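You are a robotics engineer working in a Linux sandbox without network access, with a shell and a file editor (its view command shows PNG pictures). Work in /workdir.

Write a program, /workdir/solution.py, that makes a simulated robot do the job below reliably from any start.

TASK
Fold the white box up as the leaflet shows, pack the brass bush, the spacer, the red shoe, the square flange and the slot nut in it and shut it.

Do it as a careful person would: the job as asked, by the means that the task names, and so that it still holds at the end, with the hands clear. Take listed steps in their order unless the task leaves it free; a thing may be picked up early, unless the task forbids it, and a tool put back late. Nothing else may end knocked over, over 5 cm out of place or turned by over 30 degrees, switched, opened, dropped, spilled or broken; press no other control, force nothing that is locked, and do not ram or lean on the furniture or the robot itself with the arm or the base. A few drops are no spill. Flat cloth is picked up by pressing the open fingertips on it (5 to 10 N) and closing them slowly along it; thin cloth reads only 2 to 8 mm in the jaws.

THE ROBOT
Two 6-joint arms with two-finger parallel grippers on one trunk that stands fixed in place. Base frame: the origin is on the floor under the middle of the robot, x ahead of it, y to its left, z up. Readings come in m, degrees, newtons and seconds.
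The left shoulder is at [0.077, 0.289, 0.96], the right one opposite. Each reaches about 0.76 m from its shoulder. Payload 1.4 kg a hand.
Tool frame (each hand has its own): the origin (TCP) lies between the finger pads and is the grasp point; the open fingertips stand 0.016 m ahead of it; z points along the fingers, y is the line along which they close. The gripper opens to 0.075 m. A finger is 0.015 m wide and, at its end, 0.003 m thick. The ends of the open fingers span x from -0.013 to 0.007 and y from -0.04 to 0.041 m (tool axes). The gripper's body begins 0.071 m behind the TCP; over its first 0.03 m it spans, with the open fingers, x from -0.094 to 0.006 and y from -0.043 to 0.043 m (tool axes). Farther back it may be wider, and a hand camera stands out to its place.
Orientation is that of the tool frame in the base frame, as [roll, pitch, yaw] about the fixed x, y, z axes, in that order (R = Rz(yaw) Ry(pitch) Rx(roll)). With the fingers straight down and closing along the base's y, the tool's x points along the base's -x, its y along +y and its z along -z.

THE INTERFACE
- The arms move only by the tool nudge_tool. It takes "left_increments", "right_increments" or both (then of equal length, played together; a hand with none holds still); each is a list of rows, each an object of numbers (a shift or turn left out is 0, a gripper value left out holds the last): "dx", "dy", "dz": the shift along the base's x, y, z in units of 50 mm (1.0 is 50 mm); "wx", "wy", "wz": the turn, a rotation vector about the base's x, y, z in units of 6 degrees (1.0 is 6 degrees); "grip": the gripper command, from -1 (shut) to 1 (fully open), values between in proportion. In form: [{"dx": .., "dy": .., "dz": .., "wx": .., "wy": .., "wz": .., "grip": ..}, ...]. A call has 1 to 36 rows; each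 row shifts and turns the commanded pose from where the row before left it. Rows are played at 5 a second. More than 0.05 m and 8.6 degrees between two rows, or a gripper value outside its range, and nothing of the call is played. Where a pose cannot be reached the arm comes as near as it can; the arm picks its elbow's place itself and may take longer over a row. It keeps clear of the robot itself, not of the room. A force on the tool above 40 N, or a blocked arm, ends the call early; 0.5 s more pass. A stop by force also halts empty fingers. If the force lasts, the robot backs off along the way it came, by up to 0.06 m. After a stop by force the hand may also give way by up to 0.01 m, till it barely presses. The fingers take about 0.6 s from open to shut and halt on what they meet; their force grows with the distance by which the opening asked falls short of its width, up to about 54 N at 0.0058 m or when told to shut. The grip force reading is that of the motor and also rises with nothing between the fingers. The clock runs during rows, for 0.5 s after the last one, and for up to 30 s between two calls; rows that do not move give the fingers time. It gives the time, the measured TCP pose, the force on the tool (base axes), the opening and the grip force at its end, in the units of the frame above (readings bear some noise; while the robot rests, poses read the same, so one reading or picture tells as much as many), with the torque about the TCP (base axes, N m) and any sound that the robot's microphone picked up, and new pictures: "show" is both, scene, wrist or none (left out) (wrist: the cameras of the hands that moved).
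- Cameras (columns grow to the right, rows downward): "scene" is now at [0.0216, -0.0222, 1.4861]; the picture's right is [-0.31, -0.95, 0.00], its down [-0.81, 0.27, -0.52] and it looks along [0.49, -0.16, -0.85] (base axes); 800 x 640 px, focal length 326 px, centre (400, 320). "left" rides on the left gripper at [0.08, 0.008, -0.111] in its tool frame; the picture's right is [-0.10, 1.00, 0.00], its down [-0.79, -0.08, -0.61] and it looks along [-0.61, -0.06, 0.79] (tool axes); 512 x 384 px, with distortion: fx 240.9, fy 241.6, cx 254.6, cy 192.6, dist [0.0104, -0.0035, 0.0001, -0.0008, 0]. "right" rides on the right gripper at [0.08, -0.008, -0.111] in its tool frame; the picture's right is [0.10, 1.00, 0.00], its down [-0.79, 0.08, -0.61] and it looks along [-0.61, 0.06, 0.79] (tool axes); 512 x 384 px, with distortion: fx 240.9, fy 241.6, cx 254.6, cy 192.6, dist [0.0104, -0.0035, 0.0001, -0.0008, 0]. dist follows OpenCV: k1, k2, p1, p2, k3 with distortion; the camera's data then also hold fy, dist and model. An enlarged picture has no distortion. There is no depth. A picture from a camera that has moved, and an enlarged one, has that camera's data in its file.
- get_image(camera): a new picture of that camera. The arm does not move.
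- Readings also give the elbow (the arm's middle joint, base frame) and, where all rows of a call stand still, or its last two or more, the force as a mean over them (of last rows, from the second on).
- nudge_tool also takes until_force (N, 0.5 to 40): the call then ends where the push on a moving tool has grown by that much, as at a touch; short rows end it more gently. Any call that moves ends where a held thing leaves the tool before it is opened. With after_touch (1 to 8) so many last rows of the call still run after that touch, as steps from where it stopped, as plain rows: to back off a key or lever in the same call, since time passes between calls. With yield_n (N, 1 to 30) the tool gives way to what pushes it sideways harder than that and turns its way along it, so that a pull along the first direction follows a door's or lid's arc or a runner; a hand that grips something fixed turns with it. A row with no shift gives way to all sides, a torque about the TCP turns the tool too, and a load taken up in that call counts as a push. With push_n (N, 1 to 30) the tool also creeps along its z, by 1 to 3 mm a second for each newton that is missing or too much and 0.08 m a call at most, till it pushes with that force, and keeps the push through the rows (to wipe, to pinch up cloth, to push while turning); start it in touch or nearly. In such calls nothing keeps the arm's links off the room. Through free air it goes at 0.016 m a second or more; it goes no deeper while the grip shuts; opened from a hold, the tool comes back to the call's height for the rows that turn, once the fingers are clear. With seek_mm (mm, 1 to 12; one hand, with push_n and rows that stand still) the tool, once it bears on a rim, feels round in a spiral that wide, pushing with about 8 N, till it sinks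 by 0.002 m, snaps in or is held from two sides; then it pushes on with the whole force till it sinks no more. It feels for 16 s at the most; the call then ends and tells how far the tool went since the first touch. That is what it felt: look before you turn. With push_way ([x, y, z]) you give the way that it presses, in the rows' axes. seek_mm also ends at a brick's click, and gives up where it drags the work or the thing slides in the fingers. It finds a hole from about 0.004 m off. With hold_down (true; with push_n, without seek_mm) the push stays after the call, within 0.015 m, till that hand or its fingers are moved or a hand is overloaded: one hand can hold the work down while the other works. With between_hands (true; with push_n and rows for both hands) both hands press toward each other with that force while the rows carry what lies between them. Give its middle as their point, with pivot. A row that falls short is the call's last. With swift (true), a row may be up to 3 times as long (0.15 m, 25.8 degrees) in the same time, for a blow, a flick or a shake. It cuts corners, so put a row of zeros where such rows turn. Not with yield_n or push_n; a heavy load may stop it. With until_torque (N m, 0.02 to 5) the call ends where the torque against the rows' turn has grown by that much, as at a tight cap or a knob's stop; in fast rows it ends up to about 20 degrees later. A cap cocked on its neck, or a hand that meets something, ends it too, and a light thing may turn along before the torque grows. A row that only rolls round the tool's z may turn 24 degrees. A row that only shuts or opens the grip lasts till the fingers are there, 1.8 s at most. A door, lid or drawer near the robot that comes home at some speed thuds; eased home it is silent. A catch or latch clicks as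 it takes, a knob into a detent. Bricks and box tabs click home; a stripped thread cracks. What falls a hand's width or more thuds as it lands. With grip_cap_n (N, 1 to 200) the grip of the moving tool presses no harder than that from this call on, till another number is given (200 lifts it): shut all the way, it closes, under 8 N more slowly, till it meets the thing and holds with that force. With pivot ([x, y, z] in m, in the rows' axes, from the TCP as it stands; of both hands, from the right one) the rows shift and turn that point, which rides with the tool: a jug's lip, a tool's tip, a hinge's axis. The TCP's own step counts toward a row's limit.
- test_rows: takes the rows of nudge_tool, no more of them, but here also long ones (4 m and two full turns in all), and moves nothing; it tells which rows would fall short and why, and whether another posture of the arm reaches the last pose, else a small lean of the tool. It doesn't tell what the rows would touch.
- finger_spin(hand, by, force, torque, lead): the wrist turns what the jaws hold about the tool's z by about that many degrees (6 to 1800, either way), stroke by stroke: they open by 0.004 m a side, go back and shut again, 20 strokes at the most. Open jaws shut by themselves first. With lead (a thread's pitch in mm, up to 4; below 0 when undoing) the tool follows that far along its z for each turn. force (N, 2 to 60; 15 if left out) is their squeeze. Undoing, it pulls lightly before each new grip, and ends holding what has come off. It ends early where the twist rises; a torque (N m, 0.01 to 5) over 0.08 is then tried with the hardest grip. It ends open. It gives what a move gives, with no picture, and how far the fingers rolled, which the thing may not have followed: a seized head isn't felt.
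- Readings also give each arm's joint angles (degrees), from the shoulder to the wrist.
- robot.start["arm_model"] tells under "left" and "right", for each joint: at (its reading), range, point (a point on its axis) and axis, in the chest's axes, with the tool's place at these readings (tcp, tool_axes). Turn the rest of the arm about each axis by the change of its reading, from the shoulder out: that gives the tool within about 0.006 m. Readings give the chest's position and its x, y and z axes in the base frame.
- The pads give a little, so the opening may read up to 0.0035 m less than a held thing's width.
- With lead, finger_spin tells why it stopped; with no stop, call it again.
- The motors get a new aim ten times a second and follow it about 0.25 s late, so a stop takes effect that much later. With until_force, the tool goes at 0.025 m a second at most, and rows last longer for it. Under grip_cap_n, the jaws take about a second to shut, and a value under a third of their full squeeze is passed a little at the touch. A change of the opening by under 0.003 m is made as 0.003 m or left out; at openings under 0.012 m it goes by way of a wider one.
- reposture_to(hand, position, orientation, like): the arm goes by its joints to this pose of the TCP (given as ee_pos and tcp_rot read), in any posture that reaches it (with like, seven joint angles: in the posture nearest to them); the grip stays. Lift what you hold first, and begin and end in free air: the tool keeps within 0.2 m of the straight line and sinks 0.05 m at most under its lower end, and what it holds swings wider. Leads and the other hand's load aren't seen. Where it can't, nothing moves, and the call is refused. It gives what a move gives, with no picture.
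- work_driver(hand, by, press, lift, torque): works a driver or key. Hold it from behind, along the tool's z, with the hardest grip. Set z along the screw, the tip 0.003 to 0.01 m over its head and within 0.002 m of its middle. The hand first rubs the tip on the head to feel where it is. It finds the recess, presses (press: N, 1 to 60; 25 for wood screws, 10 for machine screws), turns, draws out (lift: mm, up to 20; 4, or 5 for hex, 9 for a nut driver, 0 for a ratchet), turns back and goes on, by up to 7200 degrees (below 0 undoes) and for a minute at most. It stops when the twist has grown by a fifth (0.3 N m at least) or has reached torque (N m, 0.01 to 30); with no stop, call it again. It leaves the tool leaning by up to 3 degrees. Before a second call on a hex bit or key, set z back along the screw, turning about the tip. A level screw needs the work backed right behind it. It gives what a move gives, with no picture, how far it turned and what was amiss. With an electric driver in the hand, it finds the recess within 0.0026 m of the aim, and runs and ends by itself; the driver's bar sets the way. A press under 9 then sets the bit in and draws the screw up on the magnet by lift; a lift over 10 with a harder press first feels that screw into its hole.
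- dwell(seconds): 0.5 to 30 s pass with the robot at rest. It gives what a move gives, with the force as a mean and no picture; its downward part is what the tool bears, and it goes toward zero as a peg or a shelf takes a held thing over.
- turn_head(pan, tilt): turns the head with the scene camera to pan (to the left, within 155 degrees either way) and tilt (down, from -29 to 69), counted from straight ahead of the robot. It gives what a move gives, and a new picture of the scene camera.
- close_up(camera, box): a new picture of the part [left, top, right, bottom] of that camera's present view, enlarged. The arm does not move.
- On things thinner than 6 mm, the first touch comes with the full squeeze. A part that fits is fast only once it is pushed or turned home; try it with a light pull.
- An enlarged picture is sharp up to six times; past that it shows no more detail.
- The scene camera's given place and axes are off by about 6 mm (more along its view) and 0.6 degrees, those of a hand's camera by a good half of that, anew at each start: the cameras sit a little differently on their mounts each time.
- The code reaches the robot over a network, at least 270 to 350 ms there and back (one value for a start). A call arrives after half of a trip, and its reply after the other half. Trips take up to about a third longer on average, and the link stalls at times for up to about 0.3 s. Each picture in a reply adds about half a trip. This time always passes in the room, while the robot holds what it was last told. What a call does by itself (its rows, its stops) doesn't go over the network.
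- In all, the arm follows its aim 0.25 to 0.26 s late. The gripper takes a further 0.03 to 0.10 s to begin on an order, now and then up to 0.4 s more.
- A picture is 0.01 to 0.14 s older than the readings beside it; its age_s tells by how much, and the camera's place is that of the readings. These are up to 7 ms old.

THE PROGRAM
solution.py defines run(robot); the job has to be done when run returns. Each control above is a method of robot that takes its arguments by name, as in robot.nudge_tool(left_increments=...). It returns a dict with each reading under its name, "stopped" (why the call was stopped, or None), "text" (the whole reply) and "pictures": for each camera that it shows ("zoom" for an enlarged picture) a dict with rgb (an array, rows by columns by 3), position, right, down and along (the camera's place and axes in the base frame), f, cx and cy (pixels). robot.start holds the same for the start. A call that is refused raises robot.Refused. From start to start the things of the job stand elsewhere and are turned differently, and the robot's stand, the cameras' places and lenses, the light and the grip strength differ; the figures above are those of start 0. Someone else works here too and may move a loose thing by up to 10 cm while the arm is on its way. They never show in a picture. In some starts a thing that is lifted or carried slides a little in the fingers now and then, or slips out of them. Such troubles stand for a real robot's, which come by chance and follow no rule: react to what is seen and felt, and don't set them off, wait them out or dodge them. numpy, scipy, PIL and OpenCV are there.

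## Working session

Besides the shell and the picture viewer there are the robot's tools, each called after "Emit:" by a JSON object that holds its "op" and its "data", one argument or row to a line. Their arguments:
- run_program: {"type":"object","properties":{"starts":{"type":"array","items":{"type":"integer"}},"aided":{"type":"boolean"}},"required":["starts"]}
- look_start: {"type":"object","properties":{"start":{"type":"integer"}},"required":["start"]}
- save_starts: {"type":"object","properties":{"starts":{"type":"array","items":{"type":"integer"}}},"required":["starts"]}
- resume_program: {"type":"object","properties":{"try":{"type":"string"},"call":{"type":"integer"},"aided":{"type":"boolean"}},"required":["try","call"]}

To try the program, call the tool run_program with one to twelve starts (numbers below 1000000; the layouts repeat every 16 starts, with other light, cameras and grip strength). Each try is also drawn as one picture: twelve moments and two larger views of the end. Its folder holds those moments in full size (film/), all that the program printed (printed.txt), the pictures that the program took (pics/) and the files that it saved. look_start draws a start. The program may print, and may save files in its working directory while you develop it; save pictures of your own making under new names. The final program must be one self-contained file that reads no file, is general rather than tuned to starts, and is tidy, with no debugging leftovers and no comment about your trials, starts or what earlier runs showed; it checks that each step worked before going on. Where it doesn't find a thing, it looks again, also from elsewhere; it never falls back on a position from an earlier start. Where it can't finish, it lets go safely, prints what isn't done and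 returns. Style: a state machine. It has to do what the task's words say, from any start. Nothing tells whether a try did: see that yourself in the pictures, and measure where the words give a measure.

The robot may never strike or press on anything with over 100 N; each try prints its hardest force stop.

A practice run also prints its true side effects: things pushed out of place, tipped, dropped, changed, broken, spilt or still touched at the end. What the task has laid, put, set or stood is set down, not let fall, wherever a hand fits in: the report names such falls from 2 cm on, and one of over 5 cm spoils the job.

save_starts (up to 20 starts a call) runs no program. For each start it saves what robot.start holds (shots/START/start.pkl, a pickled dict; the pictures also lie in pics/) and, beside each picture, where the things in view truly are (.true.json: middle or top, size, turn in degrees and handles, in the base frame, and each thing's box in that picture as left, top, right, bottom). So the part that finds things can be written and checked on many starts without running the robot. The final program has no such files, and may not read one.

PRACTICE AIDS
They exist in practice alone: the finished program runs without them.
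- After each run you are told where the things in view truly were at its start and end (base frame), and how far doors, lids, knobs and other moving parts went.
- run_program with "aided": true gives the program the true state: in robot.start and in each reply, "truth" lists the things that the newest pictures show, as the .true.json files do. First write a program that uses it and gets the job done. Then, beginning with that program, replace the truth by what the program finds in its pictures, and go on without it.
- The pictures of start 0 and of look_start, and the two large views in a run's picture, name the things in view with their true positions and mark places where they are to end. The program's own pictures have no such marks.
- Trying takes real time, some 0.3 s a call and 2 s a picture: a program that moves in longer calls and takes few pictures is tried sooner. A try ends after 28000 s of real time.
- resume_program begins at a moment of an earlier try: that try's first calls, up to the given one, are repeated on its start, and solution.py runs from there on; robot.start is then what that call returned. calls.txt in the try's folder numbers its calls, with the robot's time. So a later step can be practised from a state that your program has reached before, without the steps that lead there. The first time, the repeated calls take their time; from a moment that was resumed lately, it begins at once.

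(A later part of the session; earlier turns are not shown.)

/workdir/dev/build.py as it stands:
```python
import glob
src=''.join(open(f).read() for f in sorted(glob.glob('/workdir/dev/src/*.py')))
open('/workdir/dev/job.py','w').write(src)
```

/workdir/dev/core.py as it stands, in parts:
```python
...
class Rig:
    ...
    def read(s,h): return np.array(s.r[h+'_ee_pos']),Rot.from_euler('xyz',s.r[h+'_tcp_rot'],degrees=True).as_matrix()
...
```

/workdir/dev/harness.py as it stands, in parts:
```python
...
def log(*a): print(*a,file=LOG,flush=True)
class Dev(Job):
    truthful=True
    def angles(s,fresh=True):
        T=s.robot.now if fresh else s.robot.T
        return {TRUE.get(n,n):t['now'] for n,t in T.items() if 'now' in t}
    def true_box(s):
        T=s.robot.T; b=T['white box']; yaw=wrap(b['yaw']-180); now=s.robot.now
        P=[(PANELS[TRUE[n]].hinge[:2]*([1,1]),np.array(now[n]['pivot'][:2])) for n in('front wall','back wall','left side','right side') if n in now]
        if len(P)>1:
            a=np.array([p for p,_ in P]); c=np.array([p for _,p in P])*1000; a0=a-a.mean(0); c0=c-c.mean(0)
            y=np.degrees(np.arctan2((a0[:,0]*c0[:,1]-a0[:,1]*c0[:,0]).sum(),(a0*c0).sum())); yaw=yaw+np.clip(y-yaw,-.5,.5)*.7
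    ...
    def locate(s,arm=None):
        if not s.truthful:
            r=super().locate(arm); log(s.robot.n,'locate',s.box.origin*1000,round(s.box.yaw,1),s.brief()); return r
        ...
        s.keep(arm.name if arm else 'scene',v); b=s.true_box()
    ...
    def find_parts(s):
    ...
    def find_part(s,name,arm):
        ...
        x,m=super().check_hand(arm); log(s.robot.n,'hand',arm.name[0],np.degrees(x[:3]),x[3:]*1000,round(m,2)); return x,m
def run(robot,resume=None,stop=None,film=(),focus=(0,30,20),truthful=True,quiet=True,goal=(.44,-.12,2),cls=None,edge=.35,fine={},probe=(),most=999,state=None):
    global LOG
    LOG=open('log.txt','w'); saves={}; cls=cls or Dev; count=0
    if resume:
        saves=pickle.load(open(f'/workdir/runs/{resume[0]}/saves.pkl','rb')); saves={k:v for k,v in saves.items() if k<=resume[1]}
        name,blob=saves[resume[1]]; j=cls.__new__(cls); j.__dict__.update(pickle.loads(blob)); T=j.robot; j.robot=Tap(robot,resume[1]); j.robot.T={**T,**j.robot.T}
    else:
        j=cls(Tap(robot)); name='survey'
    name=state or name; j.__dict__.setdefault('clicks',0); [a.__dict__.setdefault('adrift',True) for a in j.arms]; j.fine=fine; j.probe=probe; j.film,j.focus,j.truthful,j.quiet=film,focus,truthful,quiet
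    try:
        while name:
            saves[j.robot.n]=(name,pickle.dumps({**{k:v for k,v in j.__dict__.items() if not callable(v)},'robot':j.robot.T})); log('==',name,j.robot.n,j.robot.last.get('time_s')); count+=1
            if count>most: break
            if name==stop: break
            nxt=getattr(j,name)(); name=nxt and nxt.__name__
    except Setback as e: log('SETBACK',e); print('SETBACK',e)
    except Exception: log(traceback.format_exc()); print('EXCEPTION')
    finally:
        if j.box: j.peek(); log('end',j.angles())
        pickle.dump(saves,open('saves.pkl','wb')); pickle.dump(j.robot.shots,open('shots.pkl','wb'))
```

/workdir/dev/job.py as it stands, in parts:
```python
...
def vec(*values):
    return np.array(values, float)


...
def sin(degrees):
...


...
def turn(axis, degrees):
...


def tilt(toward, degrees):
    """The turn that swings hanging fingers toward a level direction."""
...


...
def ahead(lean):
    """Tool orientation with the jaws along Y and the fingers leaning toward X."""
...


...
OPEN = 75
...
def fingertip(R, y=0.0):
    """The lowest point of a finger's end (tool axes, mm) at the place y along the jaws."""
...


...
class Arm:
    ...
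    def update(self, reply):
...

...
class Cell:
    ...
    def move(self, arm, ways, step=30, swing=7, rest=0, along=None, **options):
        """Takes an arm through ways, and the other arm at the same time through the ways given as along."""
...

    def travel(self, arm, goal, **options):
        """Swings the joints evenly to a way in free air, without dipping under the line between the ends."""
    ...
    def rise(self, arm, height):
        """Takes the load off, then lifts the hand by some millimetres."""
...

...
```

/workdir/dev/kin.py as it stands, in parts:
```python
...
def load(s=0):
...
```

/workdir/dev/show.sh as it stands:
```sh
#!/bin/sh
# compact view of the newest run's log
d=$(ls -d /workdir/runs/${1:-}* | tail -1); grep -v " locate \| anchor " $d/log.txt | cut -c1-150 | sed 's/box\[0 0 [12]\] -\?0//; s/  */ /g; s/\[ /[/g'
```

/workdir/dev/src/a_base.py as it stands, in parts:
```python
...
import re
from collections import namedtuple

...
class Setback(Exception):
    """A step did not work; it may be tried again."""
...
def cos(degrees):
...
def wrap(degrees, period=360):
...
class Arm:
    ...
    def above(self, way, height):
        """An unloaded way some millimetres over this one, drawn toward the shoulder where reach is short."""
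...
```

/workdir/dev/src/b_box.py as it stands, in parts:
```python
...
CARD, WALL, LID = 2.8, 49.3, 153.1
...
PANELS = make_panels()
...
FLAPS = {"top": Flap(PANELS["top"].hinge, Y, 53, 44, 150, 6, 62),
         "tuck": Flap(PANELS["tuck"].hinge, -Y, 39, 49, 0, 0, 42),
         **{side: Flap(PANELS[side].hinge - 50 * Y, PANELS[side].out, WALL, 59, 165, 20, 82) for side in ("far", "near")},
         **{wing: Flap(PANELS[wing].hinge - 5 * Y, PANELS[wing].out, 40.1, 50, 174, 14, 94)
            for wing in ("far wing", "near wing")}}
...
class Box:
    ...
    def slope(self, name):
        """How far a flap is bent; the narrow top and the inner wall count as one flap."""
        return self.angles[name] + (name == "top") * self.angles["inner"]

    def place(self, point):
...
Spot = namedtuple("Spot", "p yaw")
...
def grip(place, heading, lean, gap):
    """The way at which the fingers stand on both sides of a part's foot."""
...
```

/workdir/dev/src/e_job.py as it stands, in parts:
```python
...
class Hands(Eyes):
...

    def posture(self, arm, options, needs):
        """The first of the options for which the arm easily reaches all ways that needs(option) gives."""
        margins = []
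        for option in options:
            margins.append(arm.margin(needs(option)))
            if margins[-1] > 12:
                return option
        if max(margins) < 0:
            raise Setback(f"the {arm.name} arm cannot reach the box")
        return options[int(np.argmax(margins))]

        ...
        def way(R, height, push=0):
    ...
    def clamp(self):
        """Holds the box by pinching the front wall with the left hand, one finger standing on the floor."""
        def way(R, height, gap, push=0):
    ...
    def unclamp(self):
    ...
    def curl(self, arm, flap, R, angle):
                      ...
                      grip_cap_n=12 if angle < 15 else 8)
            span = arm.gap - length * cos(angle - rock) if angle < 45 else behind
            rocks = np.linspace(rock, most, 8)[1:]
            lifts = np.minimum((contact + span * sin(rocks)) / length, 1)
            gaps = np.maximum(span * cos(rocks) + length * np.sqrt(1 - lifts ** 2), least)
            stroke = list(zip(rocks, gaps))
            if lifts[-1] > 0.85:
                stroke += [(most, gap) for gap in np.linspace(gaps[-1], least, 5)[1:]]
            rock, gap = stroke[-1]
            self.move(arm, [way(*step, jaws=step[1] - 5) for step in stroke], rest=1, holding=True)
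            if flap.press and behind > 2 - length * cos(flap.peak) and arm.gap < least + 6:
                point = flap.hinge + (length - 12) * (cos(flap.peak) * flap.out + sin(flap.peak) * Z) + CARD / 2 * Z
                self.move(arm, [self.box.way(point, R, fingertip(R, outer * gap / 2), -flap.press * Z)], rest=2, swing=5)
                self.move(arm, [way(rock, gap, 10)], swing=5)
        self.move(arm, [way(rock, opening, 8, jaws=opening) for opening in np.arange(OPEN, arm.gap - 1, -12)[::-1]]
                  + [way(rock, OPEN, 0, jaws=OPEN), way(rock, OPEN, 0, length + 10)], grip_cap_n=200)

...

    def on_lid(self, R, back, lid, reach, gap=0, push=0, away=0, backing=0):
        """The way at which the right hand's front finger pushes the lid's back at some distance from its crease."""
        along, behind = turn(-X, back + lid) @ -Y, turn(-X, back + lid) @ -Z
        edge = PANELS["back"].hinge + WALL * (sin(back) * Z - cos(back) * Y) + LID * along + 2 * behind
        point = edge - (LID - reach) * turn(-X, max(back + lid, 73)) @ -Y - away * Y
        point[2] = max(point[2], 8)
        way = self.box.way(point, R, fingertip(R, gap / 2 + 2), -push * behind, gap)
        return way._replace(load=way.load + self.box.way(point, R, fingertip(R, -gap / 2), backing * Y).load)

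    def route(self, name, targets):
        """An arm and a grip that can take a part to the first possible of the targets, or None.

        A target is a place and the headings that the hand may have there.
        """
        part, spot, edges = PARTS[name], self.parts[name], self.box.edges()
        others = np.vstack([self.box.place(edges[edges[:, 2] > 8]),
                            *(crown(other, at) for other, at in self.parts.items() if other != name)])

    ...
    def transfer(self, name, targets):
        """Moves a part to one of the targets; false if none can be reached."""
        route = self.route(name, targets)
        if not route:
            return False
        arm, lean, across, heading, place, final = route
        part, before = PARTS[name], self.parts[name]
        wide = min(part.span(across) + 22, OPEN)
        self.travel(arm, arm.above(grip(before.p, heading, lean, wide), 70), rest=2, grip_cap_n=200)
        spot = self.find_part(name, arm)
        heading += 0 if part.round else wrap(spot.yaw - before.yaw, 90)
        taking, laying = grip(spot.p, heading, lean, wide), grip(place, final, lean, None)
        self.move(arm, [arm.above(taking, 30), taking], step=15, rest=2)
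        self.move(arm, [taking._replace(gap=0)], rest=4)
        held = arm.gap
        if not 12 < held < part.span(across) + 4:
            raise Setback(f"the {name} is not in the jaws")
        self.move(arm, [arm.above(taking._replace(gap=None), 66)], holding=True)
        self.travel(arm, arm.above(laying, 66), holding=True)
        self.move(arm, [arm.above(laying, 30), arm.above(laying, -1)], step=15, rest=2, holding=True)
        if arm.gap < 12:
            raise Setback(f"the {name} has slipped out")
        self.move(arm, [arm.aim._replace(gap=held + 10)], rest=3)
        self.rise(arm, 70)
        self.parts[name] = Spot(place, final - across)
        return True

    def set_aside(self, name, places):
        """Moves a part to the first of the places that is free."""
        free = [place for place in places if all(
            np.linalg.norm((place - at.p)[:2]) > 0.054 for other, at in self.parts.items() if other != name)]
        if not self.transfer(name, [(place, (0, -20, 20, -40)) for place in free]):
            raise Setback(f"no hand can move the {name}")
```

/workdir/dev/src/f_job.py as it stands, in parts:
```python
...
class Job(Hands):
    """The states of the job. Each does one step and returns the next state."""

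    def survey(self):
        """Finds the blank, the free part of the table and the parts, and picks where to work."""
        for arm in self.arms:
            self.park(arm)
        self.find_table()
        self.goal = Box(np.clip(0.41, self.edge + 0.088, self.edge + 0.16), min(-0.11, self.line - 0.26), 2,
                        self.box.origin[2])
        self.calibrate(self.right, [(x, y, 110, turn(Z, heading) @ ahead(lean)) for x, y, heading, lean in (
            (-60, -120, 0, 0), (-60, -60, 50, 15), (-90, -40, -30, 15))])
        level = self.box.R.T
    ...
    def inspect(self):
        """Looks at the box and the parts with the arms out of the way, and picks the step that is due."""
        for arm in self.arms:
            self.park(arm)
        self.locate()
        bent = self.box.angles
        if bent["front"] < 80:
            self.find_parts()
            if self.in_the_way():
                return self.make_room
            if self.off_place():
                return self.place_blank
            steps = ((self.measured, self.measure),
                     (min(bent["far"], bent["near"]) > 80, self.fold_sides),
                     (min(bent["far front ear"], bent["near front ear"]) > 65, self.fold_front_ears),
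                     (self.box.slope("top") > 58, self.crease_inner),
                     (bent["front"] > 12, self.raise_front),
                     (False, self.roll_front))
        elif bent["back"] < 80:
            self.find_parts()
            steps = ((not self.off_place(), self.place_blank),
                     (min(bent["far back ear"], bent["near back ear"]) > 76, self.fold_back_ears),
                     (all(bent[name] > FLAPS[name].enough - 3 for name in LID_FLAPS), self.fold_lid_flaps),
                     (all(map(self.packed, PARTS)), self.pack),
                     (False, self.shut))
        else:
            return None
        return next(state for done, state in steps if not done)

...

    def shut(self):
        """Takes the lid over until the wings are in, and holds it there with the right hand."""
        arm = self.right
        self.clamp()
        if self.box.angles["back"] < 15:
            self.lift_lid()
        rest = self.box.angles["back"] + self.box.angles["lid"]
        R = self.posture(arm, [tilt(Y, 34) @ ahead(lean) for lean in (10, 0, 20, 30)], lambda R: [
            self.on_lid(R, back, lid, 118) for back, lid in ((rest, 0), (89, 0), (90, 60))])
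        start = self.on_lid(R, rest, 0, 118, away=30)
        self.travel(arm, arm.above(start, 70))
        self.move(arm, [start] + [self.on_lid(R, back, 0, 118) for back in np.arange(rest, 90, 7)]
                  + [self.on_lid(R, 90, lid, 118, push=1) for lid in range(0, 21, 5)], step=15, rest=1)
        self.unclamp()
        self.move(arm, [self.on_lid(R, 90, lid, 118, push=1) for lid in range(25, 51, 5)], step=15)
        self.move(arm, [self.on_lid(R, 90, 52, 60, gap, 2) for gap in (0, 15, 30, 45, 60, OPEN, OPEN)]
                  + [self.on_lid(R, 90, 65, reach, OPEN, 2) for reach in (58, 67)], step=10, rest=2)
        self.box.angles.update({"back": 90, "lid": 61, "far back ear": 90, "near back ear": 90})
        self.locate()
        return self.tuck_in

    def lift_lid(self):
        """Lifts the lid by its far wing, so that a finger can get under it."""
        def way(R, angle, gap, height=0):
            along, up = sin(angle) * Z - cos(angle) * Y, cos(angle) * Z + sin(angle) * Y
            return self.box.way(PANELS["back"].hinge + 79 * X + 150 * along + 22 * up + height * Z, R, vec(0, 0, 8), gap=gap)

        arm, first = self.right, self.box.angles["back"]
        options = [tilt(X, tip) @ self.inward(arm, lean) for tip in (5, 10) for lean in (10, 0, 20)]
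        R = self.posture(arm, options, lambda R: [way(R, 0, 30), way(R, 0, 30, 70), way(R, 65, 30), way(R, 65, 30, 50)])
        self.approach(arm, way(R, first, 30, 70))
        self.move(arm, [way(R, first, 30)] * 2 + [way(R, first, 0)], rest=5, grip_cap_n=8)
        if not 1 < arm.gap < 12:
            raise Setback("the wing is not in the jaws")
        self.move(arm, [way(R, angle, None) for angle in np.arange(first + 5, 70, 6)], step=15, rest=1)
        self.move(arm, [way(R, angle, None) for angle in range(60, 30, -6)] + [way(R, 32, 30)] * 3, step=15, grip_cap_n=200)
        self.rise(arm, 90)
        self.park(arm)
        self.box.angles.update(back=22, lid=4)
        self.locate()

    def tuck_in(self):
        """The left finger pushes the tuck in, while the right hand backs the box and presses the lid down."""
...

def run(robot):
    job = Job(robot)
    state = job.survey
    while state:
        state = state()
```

Emit:
{"op": "resume_program", "data": {
  "try": "078_start12",
  "call": 355,
  "aided": true
}}

```text
start 12: the program ran to its end; ended at 1034 s after 63 calls; force stops 0; side effects: none; picture: runs/080_start12/film.png
truly, at the start (base frame, m): white box middle [0.477, -0.137, 0.741], turned 165.0 degrees; brass bush middle [0.665, 0.299, 0.75], turned 50.0 degrees; white box inside top [0.476, -0.139, 0.743], turned 165.0 degrees; spacer middle [0.622, 0.19, 0.748], turned -124.0 degrees; red shoe middle [0.548, 0.212, 0.749], turned 56.0 degrees; square flange middle [0.462, 0.211, 0.748], turned -67.0 degrees; slot nut middle [0.403, 0.3, 0.75], turned 87.0 degrees; white box right side middle [0.369, -0.108, 0.741], turned to -0.0 degrees (shut 90.0, open 0.0); white box right front ear middle [0.397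, -0.004, 0.741], turned to -0.0 degrees (shut 90.0, open 0.0); white box right back ear middle [0.342, -0.21, 0.741], turned to 0.0 degrees (shut 90.0, open 0.0); white box front wall middle [0.504, -0.034, 0.741], turned to -0.0 degrees (shut 90.0, open 0.0); white box back wall middle [0.449, -0.24, 0.741], turned to -0.0 degrees (shut 90.0, open 0.0); white box wall top middle [0.512, -0.007, 0.741], turned to -0.0 degrees (shut 90.0, open 0.0); white box inner wall middle [0.519, 0.019, 0.741], turned to -0.0 degrees (shut 90.0, open 0.0); white box right lid wing middle [0.325, -0.314, 0.741], turned to 0.0 degrees (shut 90.0, open 0.0); black collet nut middle [0.439, 0.459, 0.752], turned 0.0 degrees
truly, at the end (base frame, m): white box middle [0.45, -0.117, 0.742], turned -179.0 degrees; brass bush middle [0.665, 0.299, 0.75], turned 50.0 degrees; white box inside top [0.45, -0.119, 0.743], turned -179.0 degrees; spacer middle [0.554, 0.132, 0.748], turned -125.0 degrees; red shoe middle [0.548, 0.212, 0.749], turned 56.0 degrees; square flange middle [0.462, 0.211, 0.748], turned -67.0 degrees; slot nut middle [0.403, 0.3, 0.75], turned 87.0 degrees; tool stand middle [0.659, 0.459, 0.755], turned -90.0 degrees; white box front wall middle [0.448, -0.035, 0.766], turned to 89.4 degrees (shut 90.0, open 0.0); white box wall top middle [0.448, -0.039, 0.791], turned to 89.8 degrees (shut 90.0, open 0.0); white box inner wall middle [0.448, -0.042, 0.766], turned to 89.4 degrees (shut 90.0, open 0.0); white box left side middle [0.536, -0.116, 0.766], turned to 90.8 degrees (shut 90.0, open 0.0); white box right front ear middle [0.391, -0.04, 0.766], turned to 89.6 degrees (shut 90.0, open 0.0); white box right lid wing middle [0.374, -0.329, 0.76], turned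 to 96.8 degrees (shut 90.0, open 0.0); white box lid flap middle [0.455, -0.403, 0.761], turned to 83.9 degrees (shut 90.0, open 0.0); box leaflet middle [0.823, -0.076, 0.873], turned -88.0 degrees
truly, parts that move: white box right side turns from 90 (shut) to 0 (open) degrees: -0 at the start, -0 to 90.6 on the way, 90.5 at the end; white box right front ear turns from 90 (shut) to 0 (open) degrees: -0 at the start, -0 to 89.6 on the way, 89.6 at the end; white box right back ear turns from 90 (shut) to 0 (open) degrees: 0 at the start, 0 to 85.8 on the way, 85.4 at the end; white box front wall turns from 90 (shut) to 0 (open) degrees: -0 at the start, -0 to 89.4 on the way, 89.4 at the end; white box back wall turns from 90 (shut) to 0 (open) degrees: -0 at the start, -0.2 to -0 on the way, -0 at the end; white box wall top turns from 90 (shut) to 0 (open) degrees: -0 at the start, -0 to 89.8 on the way, 89.8 at the end; white box inner wall turns from 90 (shut) to 0 (open) degrees: -0 at the start, -0 to 89.4 on the way, 89.4 at the end; white box right lid wing turns from 90 (shut) to 0 (open) degrees: 0 at the start, 0 to 172 on the way, 96.8 at the end
SETBACK the spacer is not in the jaws
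```

```bash
cd /workdir/dev; ./show.sh | grep -v "transfer\|== inspect" | head -150
```

```text
== fold_lid_flaps 355 889.3
358 curl:819 r [-134 -212 -5] [-59 -212 2] g74.8 F [-1 -4 -29] ft15 
359 curl:827 r [-122 -213 -4] [-61 -212 2] g61.2/6 F [-1 -4 -28] ft16 box[-1 0 2] 0 
360 curl:837 r [-66 -213 3] [-113 -213 25] g52.4/0 F [0 -1 -16] ft12 box[-1 1 2] -1 nW=6 
361 curl:842 r [-55 -211 49] [-123 -211 80] g74.8 F [-2 -4 -6] ft1 box[-1 0 2] 0 
364 curl:819 r [-135 -211 -5] [-60 -211 1] g74.8 F [0 -5 -30] ft19 box[0 0 2] -1 
365 curl:827 r [-121 -213 -5] [-61 -212 1] g60.4/14 F [-1 -3 -26] ft19 box[-1 1 2] 0 
366 curl:837 r [-68 -212 6] [-101 -213 33] g43.2/0 F [0 -2 -18] ft13 box[4 3 2] 1 nW=59 
367 curl:842 r [-55 -214 48] [-115 -214 93] g75.2 F [-2 -2 -3] ft1 box[5 3 2] 1 nW=31 
370 curl:819 r [-130 -212 -5] [-55 -212 1] g75.2 F [-1 -4 -27] ft20 
371 curl:827 r [-113 -212 -4] [-56 -211 2] g56.8/8 F [-1 -4 -28] ft16 box[-1 0 2] -0 nW=32 
373 curl:837 r [-66 -213 9] [-75 -213 17] g11.6/2 F [0 0 1] ft3 box[4 0 2] -0 nW=115 STOP:row 9 (right hand): the held thing left the tool; th
374 curl:842 r [-38 -216 37] [-101 -216 78] g74.8 F [1 0 9] ft2 box[7 0 1] 2 nW=71 
378 curl:819 r [-32 -219 2] [-105 -219 17] g74.4 F [-2 0 -17] ft19 
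379 curl:827 r [-32 -220 2] [-96 -220 15] g65.2/0 F [-2 0 -16] ft17 box[-1 0 2] -0 nW=77 
380 curl:837 r [-37 -220 5] [-52 -221 15] g18.8/0 F [0 0 -18] ft17 box[-1 0 2] -0 nW=160 
381 curl:840 r [-37 -219 4] [-53 -219 5] g16.0/0 F [1 0 -15] ft16 box[-1 0 2] -0 nW=172 
382 curl:841 r [-38 -220 4] [-52 -220 12] g15.6/0 F [1 0 -9] ft8 box[-1 0 2] -0 nW=163 
383 curl:842 r [-35 -220 46] [-98 -220 85] g74.8 F [3 2 6] ft2 box[-1 0 2] -0 nW=97 
== fold_lid_flaps 388 964.9
391 curl:819 r [0 -334 0] [0 -259 2] g74.8 F [0 -3 -16] ft17 
392 curl:824 r [0 -335 -1] [0 -260 1] g74.8 F [0 -3 -18] ft18 
393 curl:827 r [1 -327 -1] [0 -262 1] g65.2/8 F [0 -2 -17] ft19 box[0 -4 2] 0 
394 curl:837 r [0 -267 3] [0 -317 28] g55.6/4 F [-1 3 -12] ft13 box[0 -2 2] 0 tuck=42 
395 curl:842 r [-1 -260 46] [-1 -328 78] g74.8 F [0 3 4] ft4 box[0 -1 2] 0 tuck=17 
398 curl:819 r [0 -332 -1] [0 -257 1] g74.8 F [0 -3 -16] ft18 
399 curl:827 r [1 -323 -1] [1 -258 1] g64.8/9 F [0 -2 -16] ft15 box[0 -1 2] -0 
400 curl:837 r [1 -265 6] [1 -298 37] g46.0/6 F [-1 5 -15] ft16 box[0 -1 2] -0 tuck=82 
401 curl:842 r [0 -258 46] [0 -314 95] g74.8 F [-1 4 3] ft2 box[0 -1 2] -0 tuck=40 
404 curl:819 r [1 -324 -1] [1 -249 1] g74.8 F [0 -3 -16] ft18 
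405 curl:827 r [1 -308 -1] [1 -252 1] g56.4/3 F [0 -3 -16] ft18 tuck=52 
406 curl:837 r [1 -256 5] [1 -264 12] g10.4/0 F [-1 5 -15] ft16 tuck=160 
407 curl:842 r [0 -249 47] [1 -306 95] g74.8 F [0 2 2] ft1 tuck=84 
== pack 412 1013.0
route spacer None 6.6
route spacer ('left', 28, 0, -11, 0) 1.8
SETBACK the spacer is not in the jaws
end {'front': 89.4, 'top': 89.8, 'inner': 89.4}
```

```bash
cd /workdir/dev; ./show.sh | tail -8; python3 - <<'E'
import pickle
S=pickle.load(open('/workdir/runs/080_start12/shots.pkl','rb'))
for s in S[-4:]: print(s['n'],s['kind'],'spacer' in s['now'],s['T']['spacer']['centre'])
E
```

```text
== inspect 409 1009.8
== pack 412 1013.0
route spacer None 6.6
route spacer ('left', 28, 0, -11, 0) 1.8
416 transfer:970 l [169 274 7] [182 337 7] g64.0/0 F [1 0 -2] ft2 top=90 
417 transfer:971 l [176 306 6] g0.0 F [0 0 -1] ft3 
SETBACK the spacer is not in the jaws
end {'front': 89.4, 'top': 89.8, 'inner': 89.4}
409 right True [0.622, 0.19, 0.748]
411 scene True [0.622, 0.19, 0.748]
412 parts True [0.622, 0.19, 0.748]
415 spacer True [0.622, 0.19, 0.748]
```

```bash
cd /workdir/dev; python3 - <<'E'
s=open('src/e_job.py').read()
s=s.replace('''            rock, gap = stroke[-1]
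''','''            stroke = stroke[:1] + [(rock, gap) for rock, gap in stroke[1:] if flap.press
                                   or gap > span * cos(rock) + length * cos(flap.peak - rock)]
            rock, gap = stroke[-1]
''')
a=s.index("        spot = self.find_part(name, arm)"); b=s.index("    def set_aside")
s=s[:a]+'''        for height in (28, 0):
            spot = self.find_part(name, arm)
            if np.linalg.norm(spot.p - before.p) > 0.025:
                raise Setback(f"the {name} has been moved")
            taking = grip(spot.p, heading + (0 if part.round else wrap(spot.yaw - before.yaw, 90)), lean, wide)
            self.move(arm, [arm.above(taking, height + 25), arm.above(taking, height)], step=15, rest=2)
        self.move(arm, [taking._replace(gap=0)], rest=4)
        if arm.gap < 10:
            raise Setback(f"the {name} is not in the jaws")
        self.carried = arm, taking._replace(gap=None)
        self.move(arm, [arm.above(self.carried[1], 64)], holding=True)
        laying = grip(place, final, lean, None)
        self.travel(arm, arm.above(laying, 64), holding=True)
        self.set_down(arm, laying)
        self.parts[name] = Spot(place, final - across)
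        return True

    def set_down(self, arm, way):
        self.move(arm, [arm.above(way, 30), arm.above(way, -1)], step=15, rest=2, holding=True)
        self.carried = None
        self.move(arm, [arm.aim._replace(gap=arm.gap + 10)], rest=3)
        self.rise(arm, 70)

    def let_go(self):
        """Puts back a part that is still in the jaws, opens the hands and lifts them clear."""
        if self.carried:
            (arm, way), self.carried = self.carried, None
            if arm.gap > 10:
                self.rise(arm, max(1000 * (way.p - arm.aim.p)[2] + 64, 5))
                self.travel(arm, arm.above(way, 64))
                self.set_down(arm, way)
        for arm in self.arms:
            height = 1000 * (arm.aim.p[2] - self.table)
            if height < 150:
                self.move(arm, [arm.aim._replace(gap=arm.gap + 14, load=np.zeros(6))], rest=2, grip_cap_n=200)
                self.rise(arm, max(120 - height, 40))

'''+s[b:]
s=s.replace('''    def posture(self, arm, options, needs):''','''    carried = None

    def posture(self, arm, options, needs):''')
open('src/e_job.py','w').write(s)
s=open('src/b_box.py').read()
s=s.replace("-Y, 39, 49, 0, 0, 42)","-Y, 39, 49, 108, 0, 38)")
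open('src/b_box.py','w').write(s)
s=open('src/f_job.py').read()
a=s.index("def run(robot)")
s=s[:a]+'''    def recover(self):
        self.let_go()
        return self.inspect if self.goal else self.survey


def run(robot):
    job, visits = Job(robot), Counter()
    state = job.survey
    while state:
        visits[state.__name__] += 1
        try:
            state = state()
        except Setback as trouble:
            print(f"{state.__name__}: {trouble}")
            state = job.recover
'''
s=s.replace("\n\n\n    def recover","\n\n    def recover")
s=s.replace('''returns the next state."""
''','''returns the next state."""

    goal = None
''')
open('src/f_job.py','w').write(s)
s=open('src/a_base.py').read()
s=s.replace("from collections import namedtuple","from collections import Counter, namedtuple")
open('src/a_base.py','w').write(s)
s=open('harness.py').read()
s=s.replace('''            nxt=getattr(j,name)(); name=nxt and nxt.__name__
    except Setback as e: log('SETBACK',e); print('SETBACK',e)
''','''            try: nxt=getattr(j,name)(); name=nxt and nxt.__name__
            except Setback as e:
                log('SETBACK',e); print('SETBACK',name,str(e)[:90]); setbacks-=1; name=setbacks>=0 and 'recover'
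''').replace("most=999,state=None)","most=999,state=None,setbacks=2)").replace("    truthful=True\n","    truthful=True; table=.74\n",1)
open('harness.py','w').write(s)
E
cat > ../solution.py <<'E'
import sys; sys.path.insert(0,'/workdir/dev')
import harness
def run(robot): harness.run(robot,resume=('080_start12',388),most=30)
E
```

```text
(no output)
```

Emit:
{"op": "resume_program", "data": {
  "try": "080_start12",
  "call": 388,
  "aided": true
}}

```text
start 12: the program ran to its end; ended at 1316 s after 154 calls; force stops 0; side effects: none; picture: runs/081_start12/film.png
truly, at the start (base frame, m): white box middle [0.477, -0.137, 0.741], turned 165.0 degrees; brass bush middle [0.665, 0.299, 0.75], turned 50.0 degrees; white box inside top [0.476, -0.139, 0.743], turned 165.0 degrees; spacer middle [0.622, 0.19, 0.748], turned -124.0 degrees; red shoe middle [0.548, 0.212, 0.749], turned 56.0 degrees; square flange middle [0.462, 0.211, 0.748], turned -67.0 degrees; slot nut middle [0.403, 0.3, 0.75], turned 87.0 degrees; white box right side middle [0.369, -0.108, 0.741], turned to -0.0 degrees (shut 90.0, open 0.0); white box right front ear middle [0.397, -0.004, 0.741], turned to -0.0 degrees (shut 90.0, open 0.0); white box right back ear middle [0.342, -0.21, 0.741], turned to 0.0 degrees (shut 90.0, open 0.0); white box front wall middle [0.504, -0.034, 0.741], turned to -0.0 degrees (shut 90.0, open 0.0); white box back wall middle [0.449, -0.24, 0.741], turned to -0.0 degrees (shut 90.0, open 0.0); white box wall top middle [0.512, -0.007, 0.741], turned to -0.0 degrees (shut 90.0, open 0.0); white box inner wall middle [0.519, 0.019, 0.741], turned to -0.0 degrees (shut 90.0, open 0.0); white box right lid wing middle [0.325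, -0.314, 0.741], turned to 0.0 degrees (shut 90.0, open 0.0); black collet nut middle [0.439, 0.459, 0.752], turned 0.0 degrees
truly, at the end (base frame, m): white box middle [0.448, -0.108, 0.741], turned 179.0 degrees; brass bush middle [0.404, -0.138, 0.753], turned 47.0 degrees; white box inside top [0.448, -0.11, 0.743], turned 179.0 degrees; spacer middle [0.489, -0.139, 0.751], turned -150.0 degrees; red shoe middle [0.411, -0.074, 0.752], turned 0.0 degrees; square flange middle [0.49, -0.08, 0.751], turned -2.0 degrees; slot nut middle [0.445, -0.143, 0.753], turned -1.0 degrees; black collet nut middle [0.439, 0.544, 0.752], turned 0.0 degrees; black collet nut middle [0.439, 0.459, 0.752], turned 0.0 degrees; black collet nut middle [0.439, 0.629, 0.752], turned 0.0 degrees; white box right lid wing middle [0.367, -0.186, 0.854], turned to 95.6 degrees (shut 90.0, open 0.0); white box lid flap middle [0.448, -0.175, 0.942], turned to 40.5 degrees (shut 90.0, open 0.0); white box lid middle [0.447, -0.206, 0.855], turned to 50.3 degrees (shut 90.0, open 0.0); spring collet middle [0.559, 0.514, 0.762], turned 0.0 degrees; spring collet middle [0.559, 0.459, 0.762], turned 0.0 degrees; spring collet middle [0.559, 0.404, 0.762], turned 0.0 degrees
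truly, parts that move: white box right side turns from 90 (shut) to 0 (open) degrees: -0 at the start, -0 to 90.6 on the way, 90.3 at the end; white box right front ear turns from 90 (shut) to 0 (open) degrees: -0 at the start, -0 to 89.6 on the way, 89.6 at the end; white box right back ear turns from 90 (shut) to 0 (open) degrees: 0 at the start, 0 to 90 on the way, 89.1 at the end; white box front wall turns from 90 (shut) to 0 (open) degrees: -0 at the start, -0 to 89.8 on the way, 89.4 at the end; white box back wall turns from 90 (shut) to 0 (open) degrees: -0 at the start, -0.2 to 90.5 on the way, 82 at the end; white box wall top turns from 90 (shut) to 0 (open) degrees: -0 at the start, -0 to 93.1 on the way, 93.1 at the end; white box inner wall turns from 90 (shut) to 0 (open) degrees: -0 at the start, -0 to 89.9 on the way, 86.1 at the end; white box right lid wing turns from 90 (shut) to 0 (open) degrees: 0 at the start, 0 to 172 on the way, 95.6 at the end
SETBACK pack the spacer has been moved
```

```bash
cd /workdir/dev; ./show.sh | grep -v "transfer\|== inspect\|set_down" | head -150
```

```text
== fold_lid_flaps 388 965.8
391 curl:821 r [-2 -334 -1] [-2 -259 2] g74.8 F [0 -3 -16] ft15 
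392 curl:826 r [-2 -334 -1] [-1 -259 1] g74.8 F [0 -3 -17] ft18 
393 curl:829 r [-1 -327 -1] [-1 -261 1] g65.6/13 F [0 -2 -18] ft17 box[0 -3 2] 0 
394 curl:841 r [0 -263 3] [0 -313 27] g55.2/0 F [0 1 -14] ft17 box[0 -3 2] 0 tuck=8 
395 curl:846 r [-3 -259 48] [-3 -327 79] g74.4 F [0 2 2] ft2 box[0 -3 2] 0 
398 curl:821 r [-1 -335 -1] [-1 -260 1] g74.4 F [0 -3 -16] ft16 
399 curl:829 r [0 -324 -1] [-1 -259 1] g64.8/8 F [0 -3 -17] ft17 box[0 -1 2] -0 
403 curl:841 r [-1 -264 4] [-1 -298 33] g45.2/0 F [0 0 0] ft1 box[0 7 2] -0 tuck=34 fB=84 nB=85 STOP:row 8 (right hand): the held thing left
404 curl:846 r [-1 -257 47] [0 -315 95] g74.8 F [0 1 1] ft2 box[0 9 2] -0 
408 curl:821 r [0 -325 -2] [-1 -250 1] g74.8 F [0 -3 -15] ft18 
409 curl:829 r [0 -316 -1] [0 -251 2] g65.6/5 F [0 -3 -16] ft17 box[0 -1 2] -0 
410 curl:841 r [0 -254 3] [0 -296 21] g45.2/0 F [0 0 -16] ft16 tuck=89 
411 curl:846 r [-1 -252 47] [-1 -321 76] g75.2 F [0 1 2] ft2 box[0 -1 2] -0 tuck=46 
== pack 416 1015.2
route spacer None 6.7
route spacer ('left', 28, 0, -11, 0) 1.9
SETBACK the spacer has been moved
== recover 421 1033.1
422 let_go:1005 l [166 263 29] [182 336 29] g75.2 F [-1 0 2] ft4 
== pack 426 1041.0
route spacer None 4.8
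route spacer ('left', 21, 0, -19, 0) 0.1
== pack 440 1073.1
route spacer ('right', 21, 0, 44, 1) 0.5
== pack 454 1101.6
route square flange ('left', 28, 0, -67, 1) 1.2
== pack 468 1134.8
route slot nut ('left', 35, 0, 87, 1) 2.5
== pack 482 1166.4
route brass bush ('left', 35, 0, 0, 1) 3.9
== pack 496 1200.6
route red shoe ('left', 21, 0, 56, 1) 0.1
== shut 510 1229.1
513 clamp:775 l [-1 73 8] [-1 82 8] g9.2/10 F [0 0 2] ft2 top=91 
514 clamp:778 l [0 72 5] [0 81 5] g9.2/10 F [0 0 -15] ft21 inner=88 top=92 
517 lift_lid:1240 r [81 -236 15] g2.4/24 F [0 0 0] ft3 fW=100 
518 lift_lid:1243 r [77 -143 134] g5.2/9 F [-1 4 5] ft5 box[-1 0 4] -0 tilt1 lid=-1 
519 lift_lid:1244 r [68 -202 91] [97 -202 96] g29.6/0 F [1 0 -3] ft1 box[-3 -1 1] -2 fW=97 lid=6 far=90 
525 shut:1220 r [0 -49 162] g0.0 F [1 5 -4] ft5 lid=22 
526 unclamp:782 l [-2 71 3] [-2 95 3] g24.0/0 F [0 -1 0] ft5 
527 unclamp:783 l [-1 177 83] [-2 201 84] g24.0/0 F [0 0 4] ft5 lid=21 inner=86 back=88 
528 shut:1223 r [0 6 130] g0.0 F [1 2 -4] ft3 lid=47 back=90 
529 shut:1224 r [0 -89 35] [0 -27 76] g74.8 F [0 2 -2] ft3 box[1 7 1] -0 lid=60 fB=90 nB=90 tuck=45 
== tuck_in 530 1290.8
532 tuck_in:1265 l [-2 77 130] g0.0 F [1 -1 -2] ft1 
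533 tuck_in:1267 l [-3 65 97] g0.0 F [0 -4 -1] ft8 box[0 2 1] -0 tuck=72 lid=73 back=85 fB=89 nB=89 
533 tuck_in:1267 r [0 -84 37] [0 -22 79] g75.2 F [0 3 -1] ft2 box[0 2 1] -0 
534 tuck_in:1269 l [-1 72 57] g0.0 F [1 -7 -5] ft10 box[0 -4 1] -0 tuck=48 back=87 lid=87 
534 tuck_in:1269 r [-1 -89 32] [-1 -18 57] g75.2 F [0 3 -1] ft3 box[0 -4 1] -0 
535 tuck_in:1270 l [-2 90 50] g0.0 F [-1 2 5] ft4 box[0 -4 1] -0 tuck=40 lid=88 
535 tuck_in:1270 r [0 -89 32] [0 -18 56] g74.8 F [0 0 -3] ft4 box[0 -4 1] -0 
536 tuck_in:1271 r [0 -87 35] [0 -15 53] g74.8 F [0 0 -7] ft8 box[0 -4 1] -0 tuck=27 back=90 lid=87 fB=90 nB=90 
end {'near wing': 95.6, 'tuck': 40.5, 'lid': 50.3}
```

```bash
cd /workdir/dev; ./show.sh 072 | cut -c1-120; grep -n "def tuck_in" -A32 e_job_072.bak
```

```text
== shut 342 752.5
345 shut:1188 r [0 -244 75] g0.0 F [0 0 2] tuck=48 lid=10 
347 shut:1188 r [1 -128 159] g0.0 F [0 -1 2] lid=24 
349 shut:1188 r [0 -47 162] g0.0 F [1 4 -4] lid=25 
350 unclamp:1135 l [1 67 2] [1 91 3] g24.0 F [0 0 -1] inner=91 
351 unclamp:1136 l [-2 177 86] [-2 201 87] g24.0 F [0 0 0] back=86 
353 shut:1191 r [-1 7 130] g0.0 F [0 1 -2] lid=48 back=90 
355 shut:1192 r [0 -96 49] [0 -34 92] g75.2 F [0 1 -4] box[-1 8 1] 0 lid=44 fB=90 nB=90 
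357 shut:1192 r [0 -89 36] [-1 -26 77] g74.8 F [0 2 -2] box[-1 9 1] 0 lid=60 
== tuck_in 358 779.4
361 tuck_in:1213 l [0 77 128] g0.0 F [0 -1 -1] 
363 tuck_in:1215 l [0 62 116] g0.0 F [0 -3 -3] box[0 3 1] 0 tuck=80 lid=59 back=89 
363 tuck_in:1215 r [-1 -85 40] [-1 -25 85] g75.2 F [0 1 0] box[0 3 1] 0 
365 tuck_in:1215 l [-1 50 105] g0.0 F [0 -3 -2] box[0 3 1] 0 tuck=114 lid=61 back=87 
365 tuck_in:1215 r [-1 -82 41] [-1 -23 87] g75.2 F [0 2 1] box[0 3 1] 0 
367 tuck_in:1215 l [-1 50 105] g0.0 F [0 -3 -2] box[0 3 1] 0 
367 tuck_in:1215 r [-1 -82 41] [-1 -23 87] g75.2 F [0 2 1] box[0 3 1] 0 
369 tuck_in:1216 l [0 51 90] g0.0 F [1 -3 -4] box[0 3 1] 0 tuck=117 lid=60 back=88 
371 tuck_in:1216 l [0 52 70] g0.0 F [0 -2 -2] box[0 3 1] 0 tuck=108 lid=57 back=90 
373 tuck_in:1216 l [0 53 66] g0.0 F [0 -2 -2] box[0 3 1] 0 tuck=106 
375 tuck_in:1219 r [1 -66 46] [0 1 79] g74.8 F [2 6 -15] box[2 18 1] 1 tuck=118 lid=65 back=90 
377 tuck_in:1220 l [-1 89 53] g0.0 F [0 -1 0] box[2 17 1] 1 tuck=92 back=86 lid=80 fB=89 nB=89 
377 tuck_in:1220 r [2 -79 38] [2 -9 66] g75.2 F [0 -2 -5] box[2 17 1] 1 
379 tuck_in:1221 r [1 -86 24] [0 -15 49] g75.2 F [0 -3 -5] box[1 15 1] 1 back=88 tuck=85 lid=95 
381 tuck_in:1221 r [1 -86 24] [0 -15 49] g75.2 F [0 -3 -5] box[1 15 1] 1 
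end {'near back ear': 89.5, 'back': 87.6}
532:    def tuck_in(self):
533-        arm, first, lid = self.left, self.box.angles["tuck"], self.box.angles["lid"]
534-        base = self.box.R.T @ self.right.aim.R
535-
536-        def way(R, lid, tuck, push=0, away=0):
537-            lid_way, tuck_way = turn(-X, 90 + lid) @ -Y, turn(-X, 90 + lid + tuck) @ -Y
538-            point = PANELS["back"].hinge + 49.4 * Z + 153 * lid_way + 22 * tuck_way + (2 + away) * turn(X, 90) @ tuck_way
539-            return self.box.way(point, R, fingertip(R, -3), -push * lid_way, 0)
540-
541-        def backing(push):
542-            return self.right.aim._replace(load=self.right.aim.load + self.box.way(
543-                np.zeros(3), base, fingertip(base, -OPEN / 2), push * Y).load)
544-
545-        options = [tilt(-Y, 22) @ tilt(X, lean) @ hanging(-X) for lean in (18, 26, 34)]
546-        R = self.posture(arm, options, lambda R: [way(R, lid, first, away=25), way(R, 80, 100)])
547-        self.travel(arm, way(R, lid, first, away=30))
548-        self.move(arm, [way(R, lid, first, away=5)], rest=1)
549-        steps = [(lid, first, 2), (lid, (first + 108) / 2, 5), (lid + 2, 108, 7)]
550-        self.move(arm, [way(R, *step) for step in steps], along=[backing(step[2]) for step in steps], step=8, rest=2)
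551-        self.move(arm, [way(R, angle, 180 - angle - 2, 7) for angle in (72, 75, 78, 80)], step=8, rest=2)
552-        flat = tilt(Y, -14) @ base
553-        pressing = self.on_lid(flat, 90, 82, 70, OPEN, 4)
554-        self.move(self.right, [pressing._replace(load=pressing.load + backing(7).load * 0 + np.r_[self.box.R @ Y * 7, 0, 0, 0])], rest=1)
555-        self.move(arm, [way(R, 80, 98, 3), way(R, 80, 98, 0, 12)], along=[pressing] * 2)
556-        self.move(self.right, [self.on_lid(flat, 90, 90, 70, OPEN, 9)], rest=3)
557-        self.rise(self.right, 60)
558-        self.rise(arm, 60)
559-        self.park(arm)
560-        self.park(self.right)
561-        self.locate()
562-        self.call("dwell", seconds=20)
563-        self.locate()
564-        return None
```

```bash
cd /workdir/dev; python3 - <<'E'
s=open('src/e_job.py').read()
a=s.index("    def on_lid(self"); b=s.index("    def route(self")
s=s[:a]+'''    def on_lid(self, R, swing, reach, gap=0, push=0, away=0, backing=0):
        """The way at which the right hand's front finger pushes the lid, which has swung up this far with the back."""
        along, behind, back = turn(-X, swing) @ -Y, turn(-X, swing) @ -Z, min(swing, 90)
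        edge = PANELS["back"].hinge + WALL * (sin(back) * Z - cos(back) * Y) + LID * along + 2 * behind
        point = edge - (LID - reach) * turn(-X, max(swing, 73)) @ -Y - away * Y
        point[2] = max(point[2], 8)
        way = self.box.way(point, R, fingertip(R, gap / 2 + 2), -push * behind, gap)
        return way._replace(load=way.load + self.box.way(point, R, fingertip(R, -gap / 2), backing * Y).load)

'''+s[b:]
open('src/e_job.py','w').write(s)
s=open('src/f_job.py').read()
a=s.index("    def shut(self"); b=s.index("    def lift_lid")
s=s[:a]+'''    def shut(self):
        """Takes the lid over until the wings are in, and holds it there with the right hand."""
        arm, light = self.right, self.box.slope("back") < 112
        if light:
            self.clamp()
        if self.box.slope("back") < 18:
            self.lift_lid()
        rest = min(self.box.slope("back"), 140)
        R = self.posture(arm, [tilt(Y, 34) @ ahead(lean) for lean in (10, 0, 20, 30)],
                         lambda R: [self.on_lid(R, swing, 118) for swing in (rest, 89, 150)])
        start = self.on_lid(R, rest, 118, away=30)
        self.travel(arm, arm.above(start, 70))
        self.move(arm, [start] + [self.on_lid(R, swing, 118, push=swing > 90) for swing in np.arange(rest, 113, 6)],
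                  step=15, rest=1)
        if light:
            self.unclamp()
        self.move(arm, [self.on_lid(R, swing, 118, push=1) for swing in np.arange(max(rest, 115), 141, 5)], step=15)
        self.move(arm, [self.on_lid(R, 142, 60, gap, 2) for gap in (0, 15, 30, 45, 60, OPEN, OPEN)]
                  + [self.on_lid(R, 155, reach, OPEN, 2) for reach in (58, 67)], step=10, rest=2)
        self.box.angles.update({"back": 90, "lid": 61, "far back ear": 90, "near back ear": 90})
        self.locate()
        return self.tuck_in

'''+s[b:]
a=s.index("    def tuck_in(self"); b=s.index("    def recover")
s=s[:a]+'''    def tuck_in(self):
        """The left fingers fold the tuck down by its edge and guide it in, while the right hand presses the lid."""
        def guide(R, y, z, push=0):
            return self.box.way(vec(0, y, z), R, fingertip(R, -3), -push * Y, 0)

        def straddle(swing, push, backing):
            return self.on_lid(tilt(Y, 0.8 * (155 - swing)) @ base, swing, 67 + 0.15 * (swing - 155), OPEN, push, 0, backing)

        arm, swing, base = self.left, np.clip(self.box.slope("back"), 146, 160), self.box.R.T @ self.right.aim.R
        crease = PANELS["back"].hinge + WALL * Z + LID * turn(-X, swing) @ -Y
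        slopes = np.linspace(swing + self.box.angles["tuck"], 275, 7)
        path = [crease + FLAPS["tuck"].length * turn(-X, slope) @ -Y - 13 * Z for slope in slopes]
        R = self.posture(arm, [tilt(-Y, 25) @ ahead(lean) for lean in (18, 26, 34)],
                         lambda R: [guide(R, 120, 110), guide(R, 60, 55)])
        self.travel(arm, guide(R, path[0][1] + 25, path[0][2]))
        self.move(arm, [guide(R, y, z, push) for (_, y, z), push in zip(path, np.linspace(0, 3, 7))], step=8, rest=2,
                  along=[straddle(swing + 3, push, push - 1) for push in np.linspace(2, 3.5, 7)])
        self.move(arm, [guide(R, y, z, 3) for y, z in ((58, 62), (61, 57), (64, 55), (69, 55))], step=8, rest=2,
                  along=[straddle(swing, 6, 2.5) for swing in (163, 167, 171, 174)])
        self.move(arm, [guide(R, 78, 56), guide(R, 95, 62)], along=[straddle(174, 4, 1), straddle(175, 4, 0)])
        self.move(self.right, [straddle(180, 5, 0)], rest=3)
        self.rise(self.right, 60)
        self.rise(arm, 60)
        self.box.angles.update(back=88, lid=92, tuck=88)
        return self.inspect

'''+s[b:]
s=s.replace('''        elif bent["back"] < 80:
            self.find_parts()
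''','''        elif self.box.slope("back") > 172:
            return None
        elif self.box.slope("back") > 60:
            return self.shut
        else:
            self.find_parts()
''').replace('''        else:
            return None
        return next(state''','''        return next(state''')
open('src/f_job.py','w').write(s)
s=open('src/b_box.py').read()
s=s.replace('''        """How far a flap is bent; the narrow top and the inner wall count as one flap."""
        return self.angles[name] + (name == "top") * self.angles["inner"]
''','''        """How far a flap is bent; the top counts as one with the inner wall, and the back with the lid."""
        return self.angles[name] + self.angles[{"top": "inner", "back": "lid"}.get(name, "floor")]
''')
s=s.replace("-Y, 39, 49, 108, 0, 38)","-Y, 39, 49, 122, 0, 46)")
open('src/b_box.py','w').write(s)
E
cat > ../solution.py <<'E'
import sys; sys.path.insert(0,'/workdir/dev')
import harness
def run(robot): harness.run(robot,resume=('081_start12',530),most=5,fine={'tuck_in':4},film=('tuck_in',),focus=(0,0,60))
E
```

```text
(no output)
```

Emit:
{"op": "resume_program", "data": {
  "try": "081_start12",
  "call": 530,
  "aided": true
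}}

```text
start 12: the program ran to its end; ended at 1326 s after 25 calls; force stops 0; side effects: none; picture: runs/082_start12/film.png
truly, at the start (base frame, m): white box middle [0.477, -0.137, 0.741], turned 165.0 degrees; brass bush middle [0.665, 0.299, 0.75], turned 50.0 degrees; white box inside top [0.476, -0.139, 0.743], turned 165.0 degrees; spacer middle [0.622, 0.19, 0.748], turned -124.0 degrees; red shoe middle [0.548, 0.212, 0.749], turned 56.0 degrees; square flange middle [0.462, 0.211, 0.748], turned -67.0 degrees; slot nut middle [0.403, 0.3, 0.75], turned 87.0 degrees; white box right side middle [0.369, -0.108, 0.741], turned to -0.0 degrees (shut 90.0, open 0.0); white box right front ear middle [0.397, -0.004, 0.741], turned to -0.0 degrees (shut 90.0, open 0.0); white box right back ear middle [0.342, -0.21, 0.741], turned to 0.0 degrees (shut 90.0, open 0.0); white box front wall middle [0.504, -0.034, 0.741], turned to -0.0 degrees (shut 90.0, open 0.0); white box back wall middle [0.449, -0.24, 0.741], turned to -0.0 degrees (shut 90.0, open 0.0); white box wall top middle [0.512, -0.007, 0.741], turned to -0.0 degrees (shut 90.0, open 0.0); white box inner wall middle [0.519, 0.019, 0.741], turned to -0.0 degrees (shut 90.0, open 0.0); white box right lid wing middle [0.325, -0.314, 0.741], turned to 0.0 degrees (shut 90.0, open 0.0); black collet nut middle [0.439, 0.459, 0.752], turned 0.0 degrees
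truly, at the end (base frame, m): white box middle [0.447, -0.092, 0.741], turned -179.0 degrees; brass bush middle [0.404, -0.123, 0.753], turned 49.0 degrees; slot nut middle [0.444, -0.126, 0.753], turned 1.0 degrees; black collet nut middle [0.439, 0.544, 0.752], turned 0.0 degrees; black collet nut middle [0.439, 0.459, 0.752], turned 0.0 degrees; black collet nut middle [0.439, 0.629, 0.752], turned 0.0 degrees; spring collet middle [0.559, 0.514, 0.762], turned 0.0 degrees; spring collet middle [0.559, 0.459, 0.762], turned 0.0 degrees; spring collet middle [0.559, 0.404, 0.762], turned 0.0 degrees; collet stand middle [0.559, 0.459, 0.748], turned -90.0 degrees; white box right back ear middle [0.389, -0.171, 0.766], turned to 89.4 degrees (shut 90.0, open 0.0)
truly, parts that move: white box right side turns from 90 (shut) to 0 (open) degrees: -0 at the start, -0 to 90.6 on the way, 90.3 at the end; white box right front ear turns from 90 (shut) to 0 (open) degrees: -0 at the start, -0 to 89.6 on the way, 89.6 at the end; white box right back ear turns from 90 (shut) to 0 (open) degrees: 0 at the start, 0 to 90 on the way, 89.4 at the end; white box front wall turns from 90 (shut) to 0 (open) degrees: -0 at the start, -0 to 89.8 on the way, 89.4 at the end; white box back wall turns from 90 (shut) to 0 (open) degrees: -0 at the start, -0.2 to 90.5 on the way, 87.5 at the end; white box wall top turns from 90 (shut) to 0 (open) degrees: -0 at the start, -0 to 92.9 on the way, 92.9 at the end; white box inner wall turns from 90 (shut) to 0 (open) degrees: -0 at the start, -0 to 86.3 on the way, 86.3 at the end; white box right lid wing turns from 90 (shut) to 0 (open) degrees: 0 at the start, 0 to 96.9 on the way, 96.2 at the end
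```

```bash
cd /workdir/dev; ./show.sh | grep -v "transfer\|== inspect\|set_down" | head -70
```

```text
== tuck_in 530 1291.2
533 tuck_in:1269 l [-3 92 103] g0.0 F [0 0 -1] ft4 box[0 2 1] -0 lid=61 
533 tuck_in:1269 r [0 -90 36] [-1 -28 78] g74.8 F [0 3 -2] ft2 box[0 2 1] -0 
535 tuck_in:1269 l [-4 86 85] g0.0 F [1 -2 0] ft6 box[0 2 1] -0 tuck=61 
535 tuck_in:1269 r [0 -89 36] [-1 -27 78] g74.8 F [0 3 -2] ft3 box[0 2 1] -0 
537 tuck_in:1269 l [-4 73 73] g0.0 F [0 -3 0] ft5 box[0 2 1] -0 tuck=86 
537 tuck_in:1269 r [0 -88 36] [0 -27 78] g74.8 F [0 4 -2] ft5 box[0 2 1] -0 
539 tuck_in:1269 l [-4 57 69] g0.0 F [0 -4 2] ft6 box[0 3 1] 1 tuck=115 lid=60 
539 tuck_in:1269 r [0 -87 37] [0 -26 80] g74.8 F [0 4 -3] ft6 box[0 3 1] 1 
541 tuck_in:1269 l [-4 55 70] g0.0 F [0 -3 2] ft3 box[0 3 1] 1 
541 tuck_in:1269 r [0 -87 37] [0 -26 80] g74.8 F [0 4 -4] ft6 box[0 3 1] 1 
543 tuck_in:1271 l [-7 70 49] g0.0 F [1 -3 2] ft1 box[-1 10 1] 1 lid=74 
543 tuck_in:1271 r [-1 -81 38] [-1 -12 66] g74.8 F [0 2 -8] ft8 box[-1 10 1] 1 
545 tuck_in:1271 l [-7 74 46] g0.0 F [0 -1 7] ft5 box[-1 10 1] 1 tuck=112 lid=80 
545 tuck_in:1271 r [0 -81 35] [0 -11 61] g74.8 F [0 1 -6] ft7 box[-1 10 1] 1 
547 tuck_in:1273 l [-3 99 56] g0.0 F [-1 3 6] ft4 box[-1 12 1] 2 tuck=91 back=87 lid=86 
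547 tuck_in:1273 r [1 -85 33] [0 -13 57] g75.2 F [0 -1 -3] ft4 box[-1 12 1] 2 
549 tuck_in:1274 r [1 -85 31] [1 -12 49] g75.2 F [-1 -2 -1] ft2 box[-1 12 1] 2 tuck=86 lid=94 
end {'near back ear': 89.4}
```

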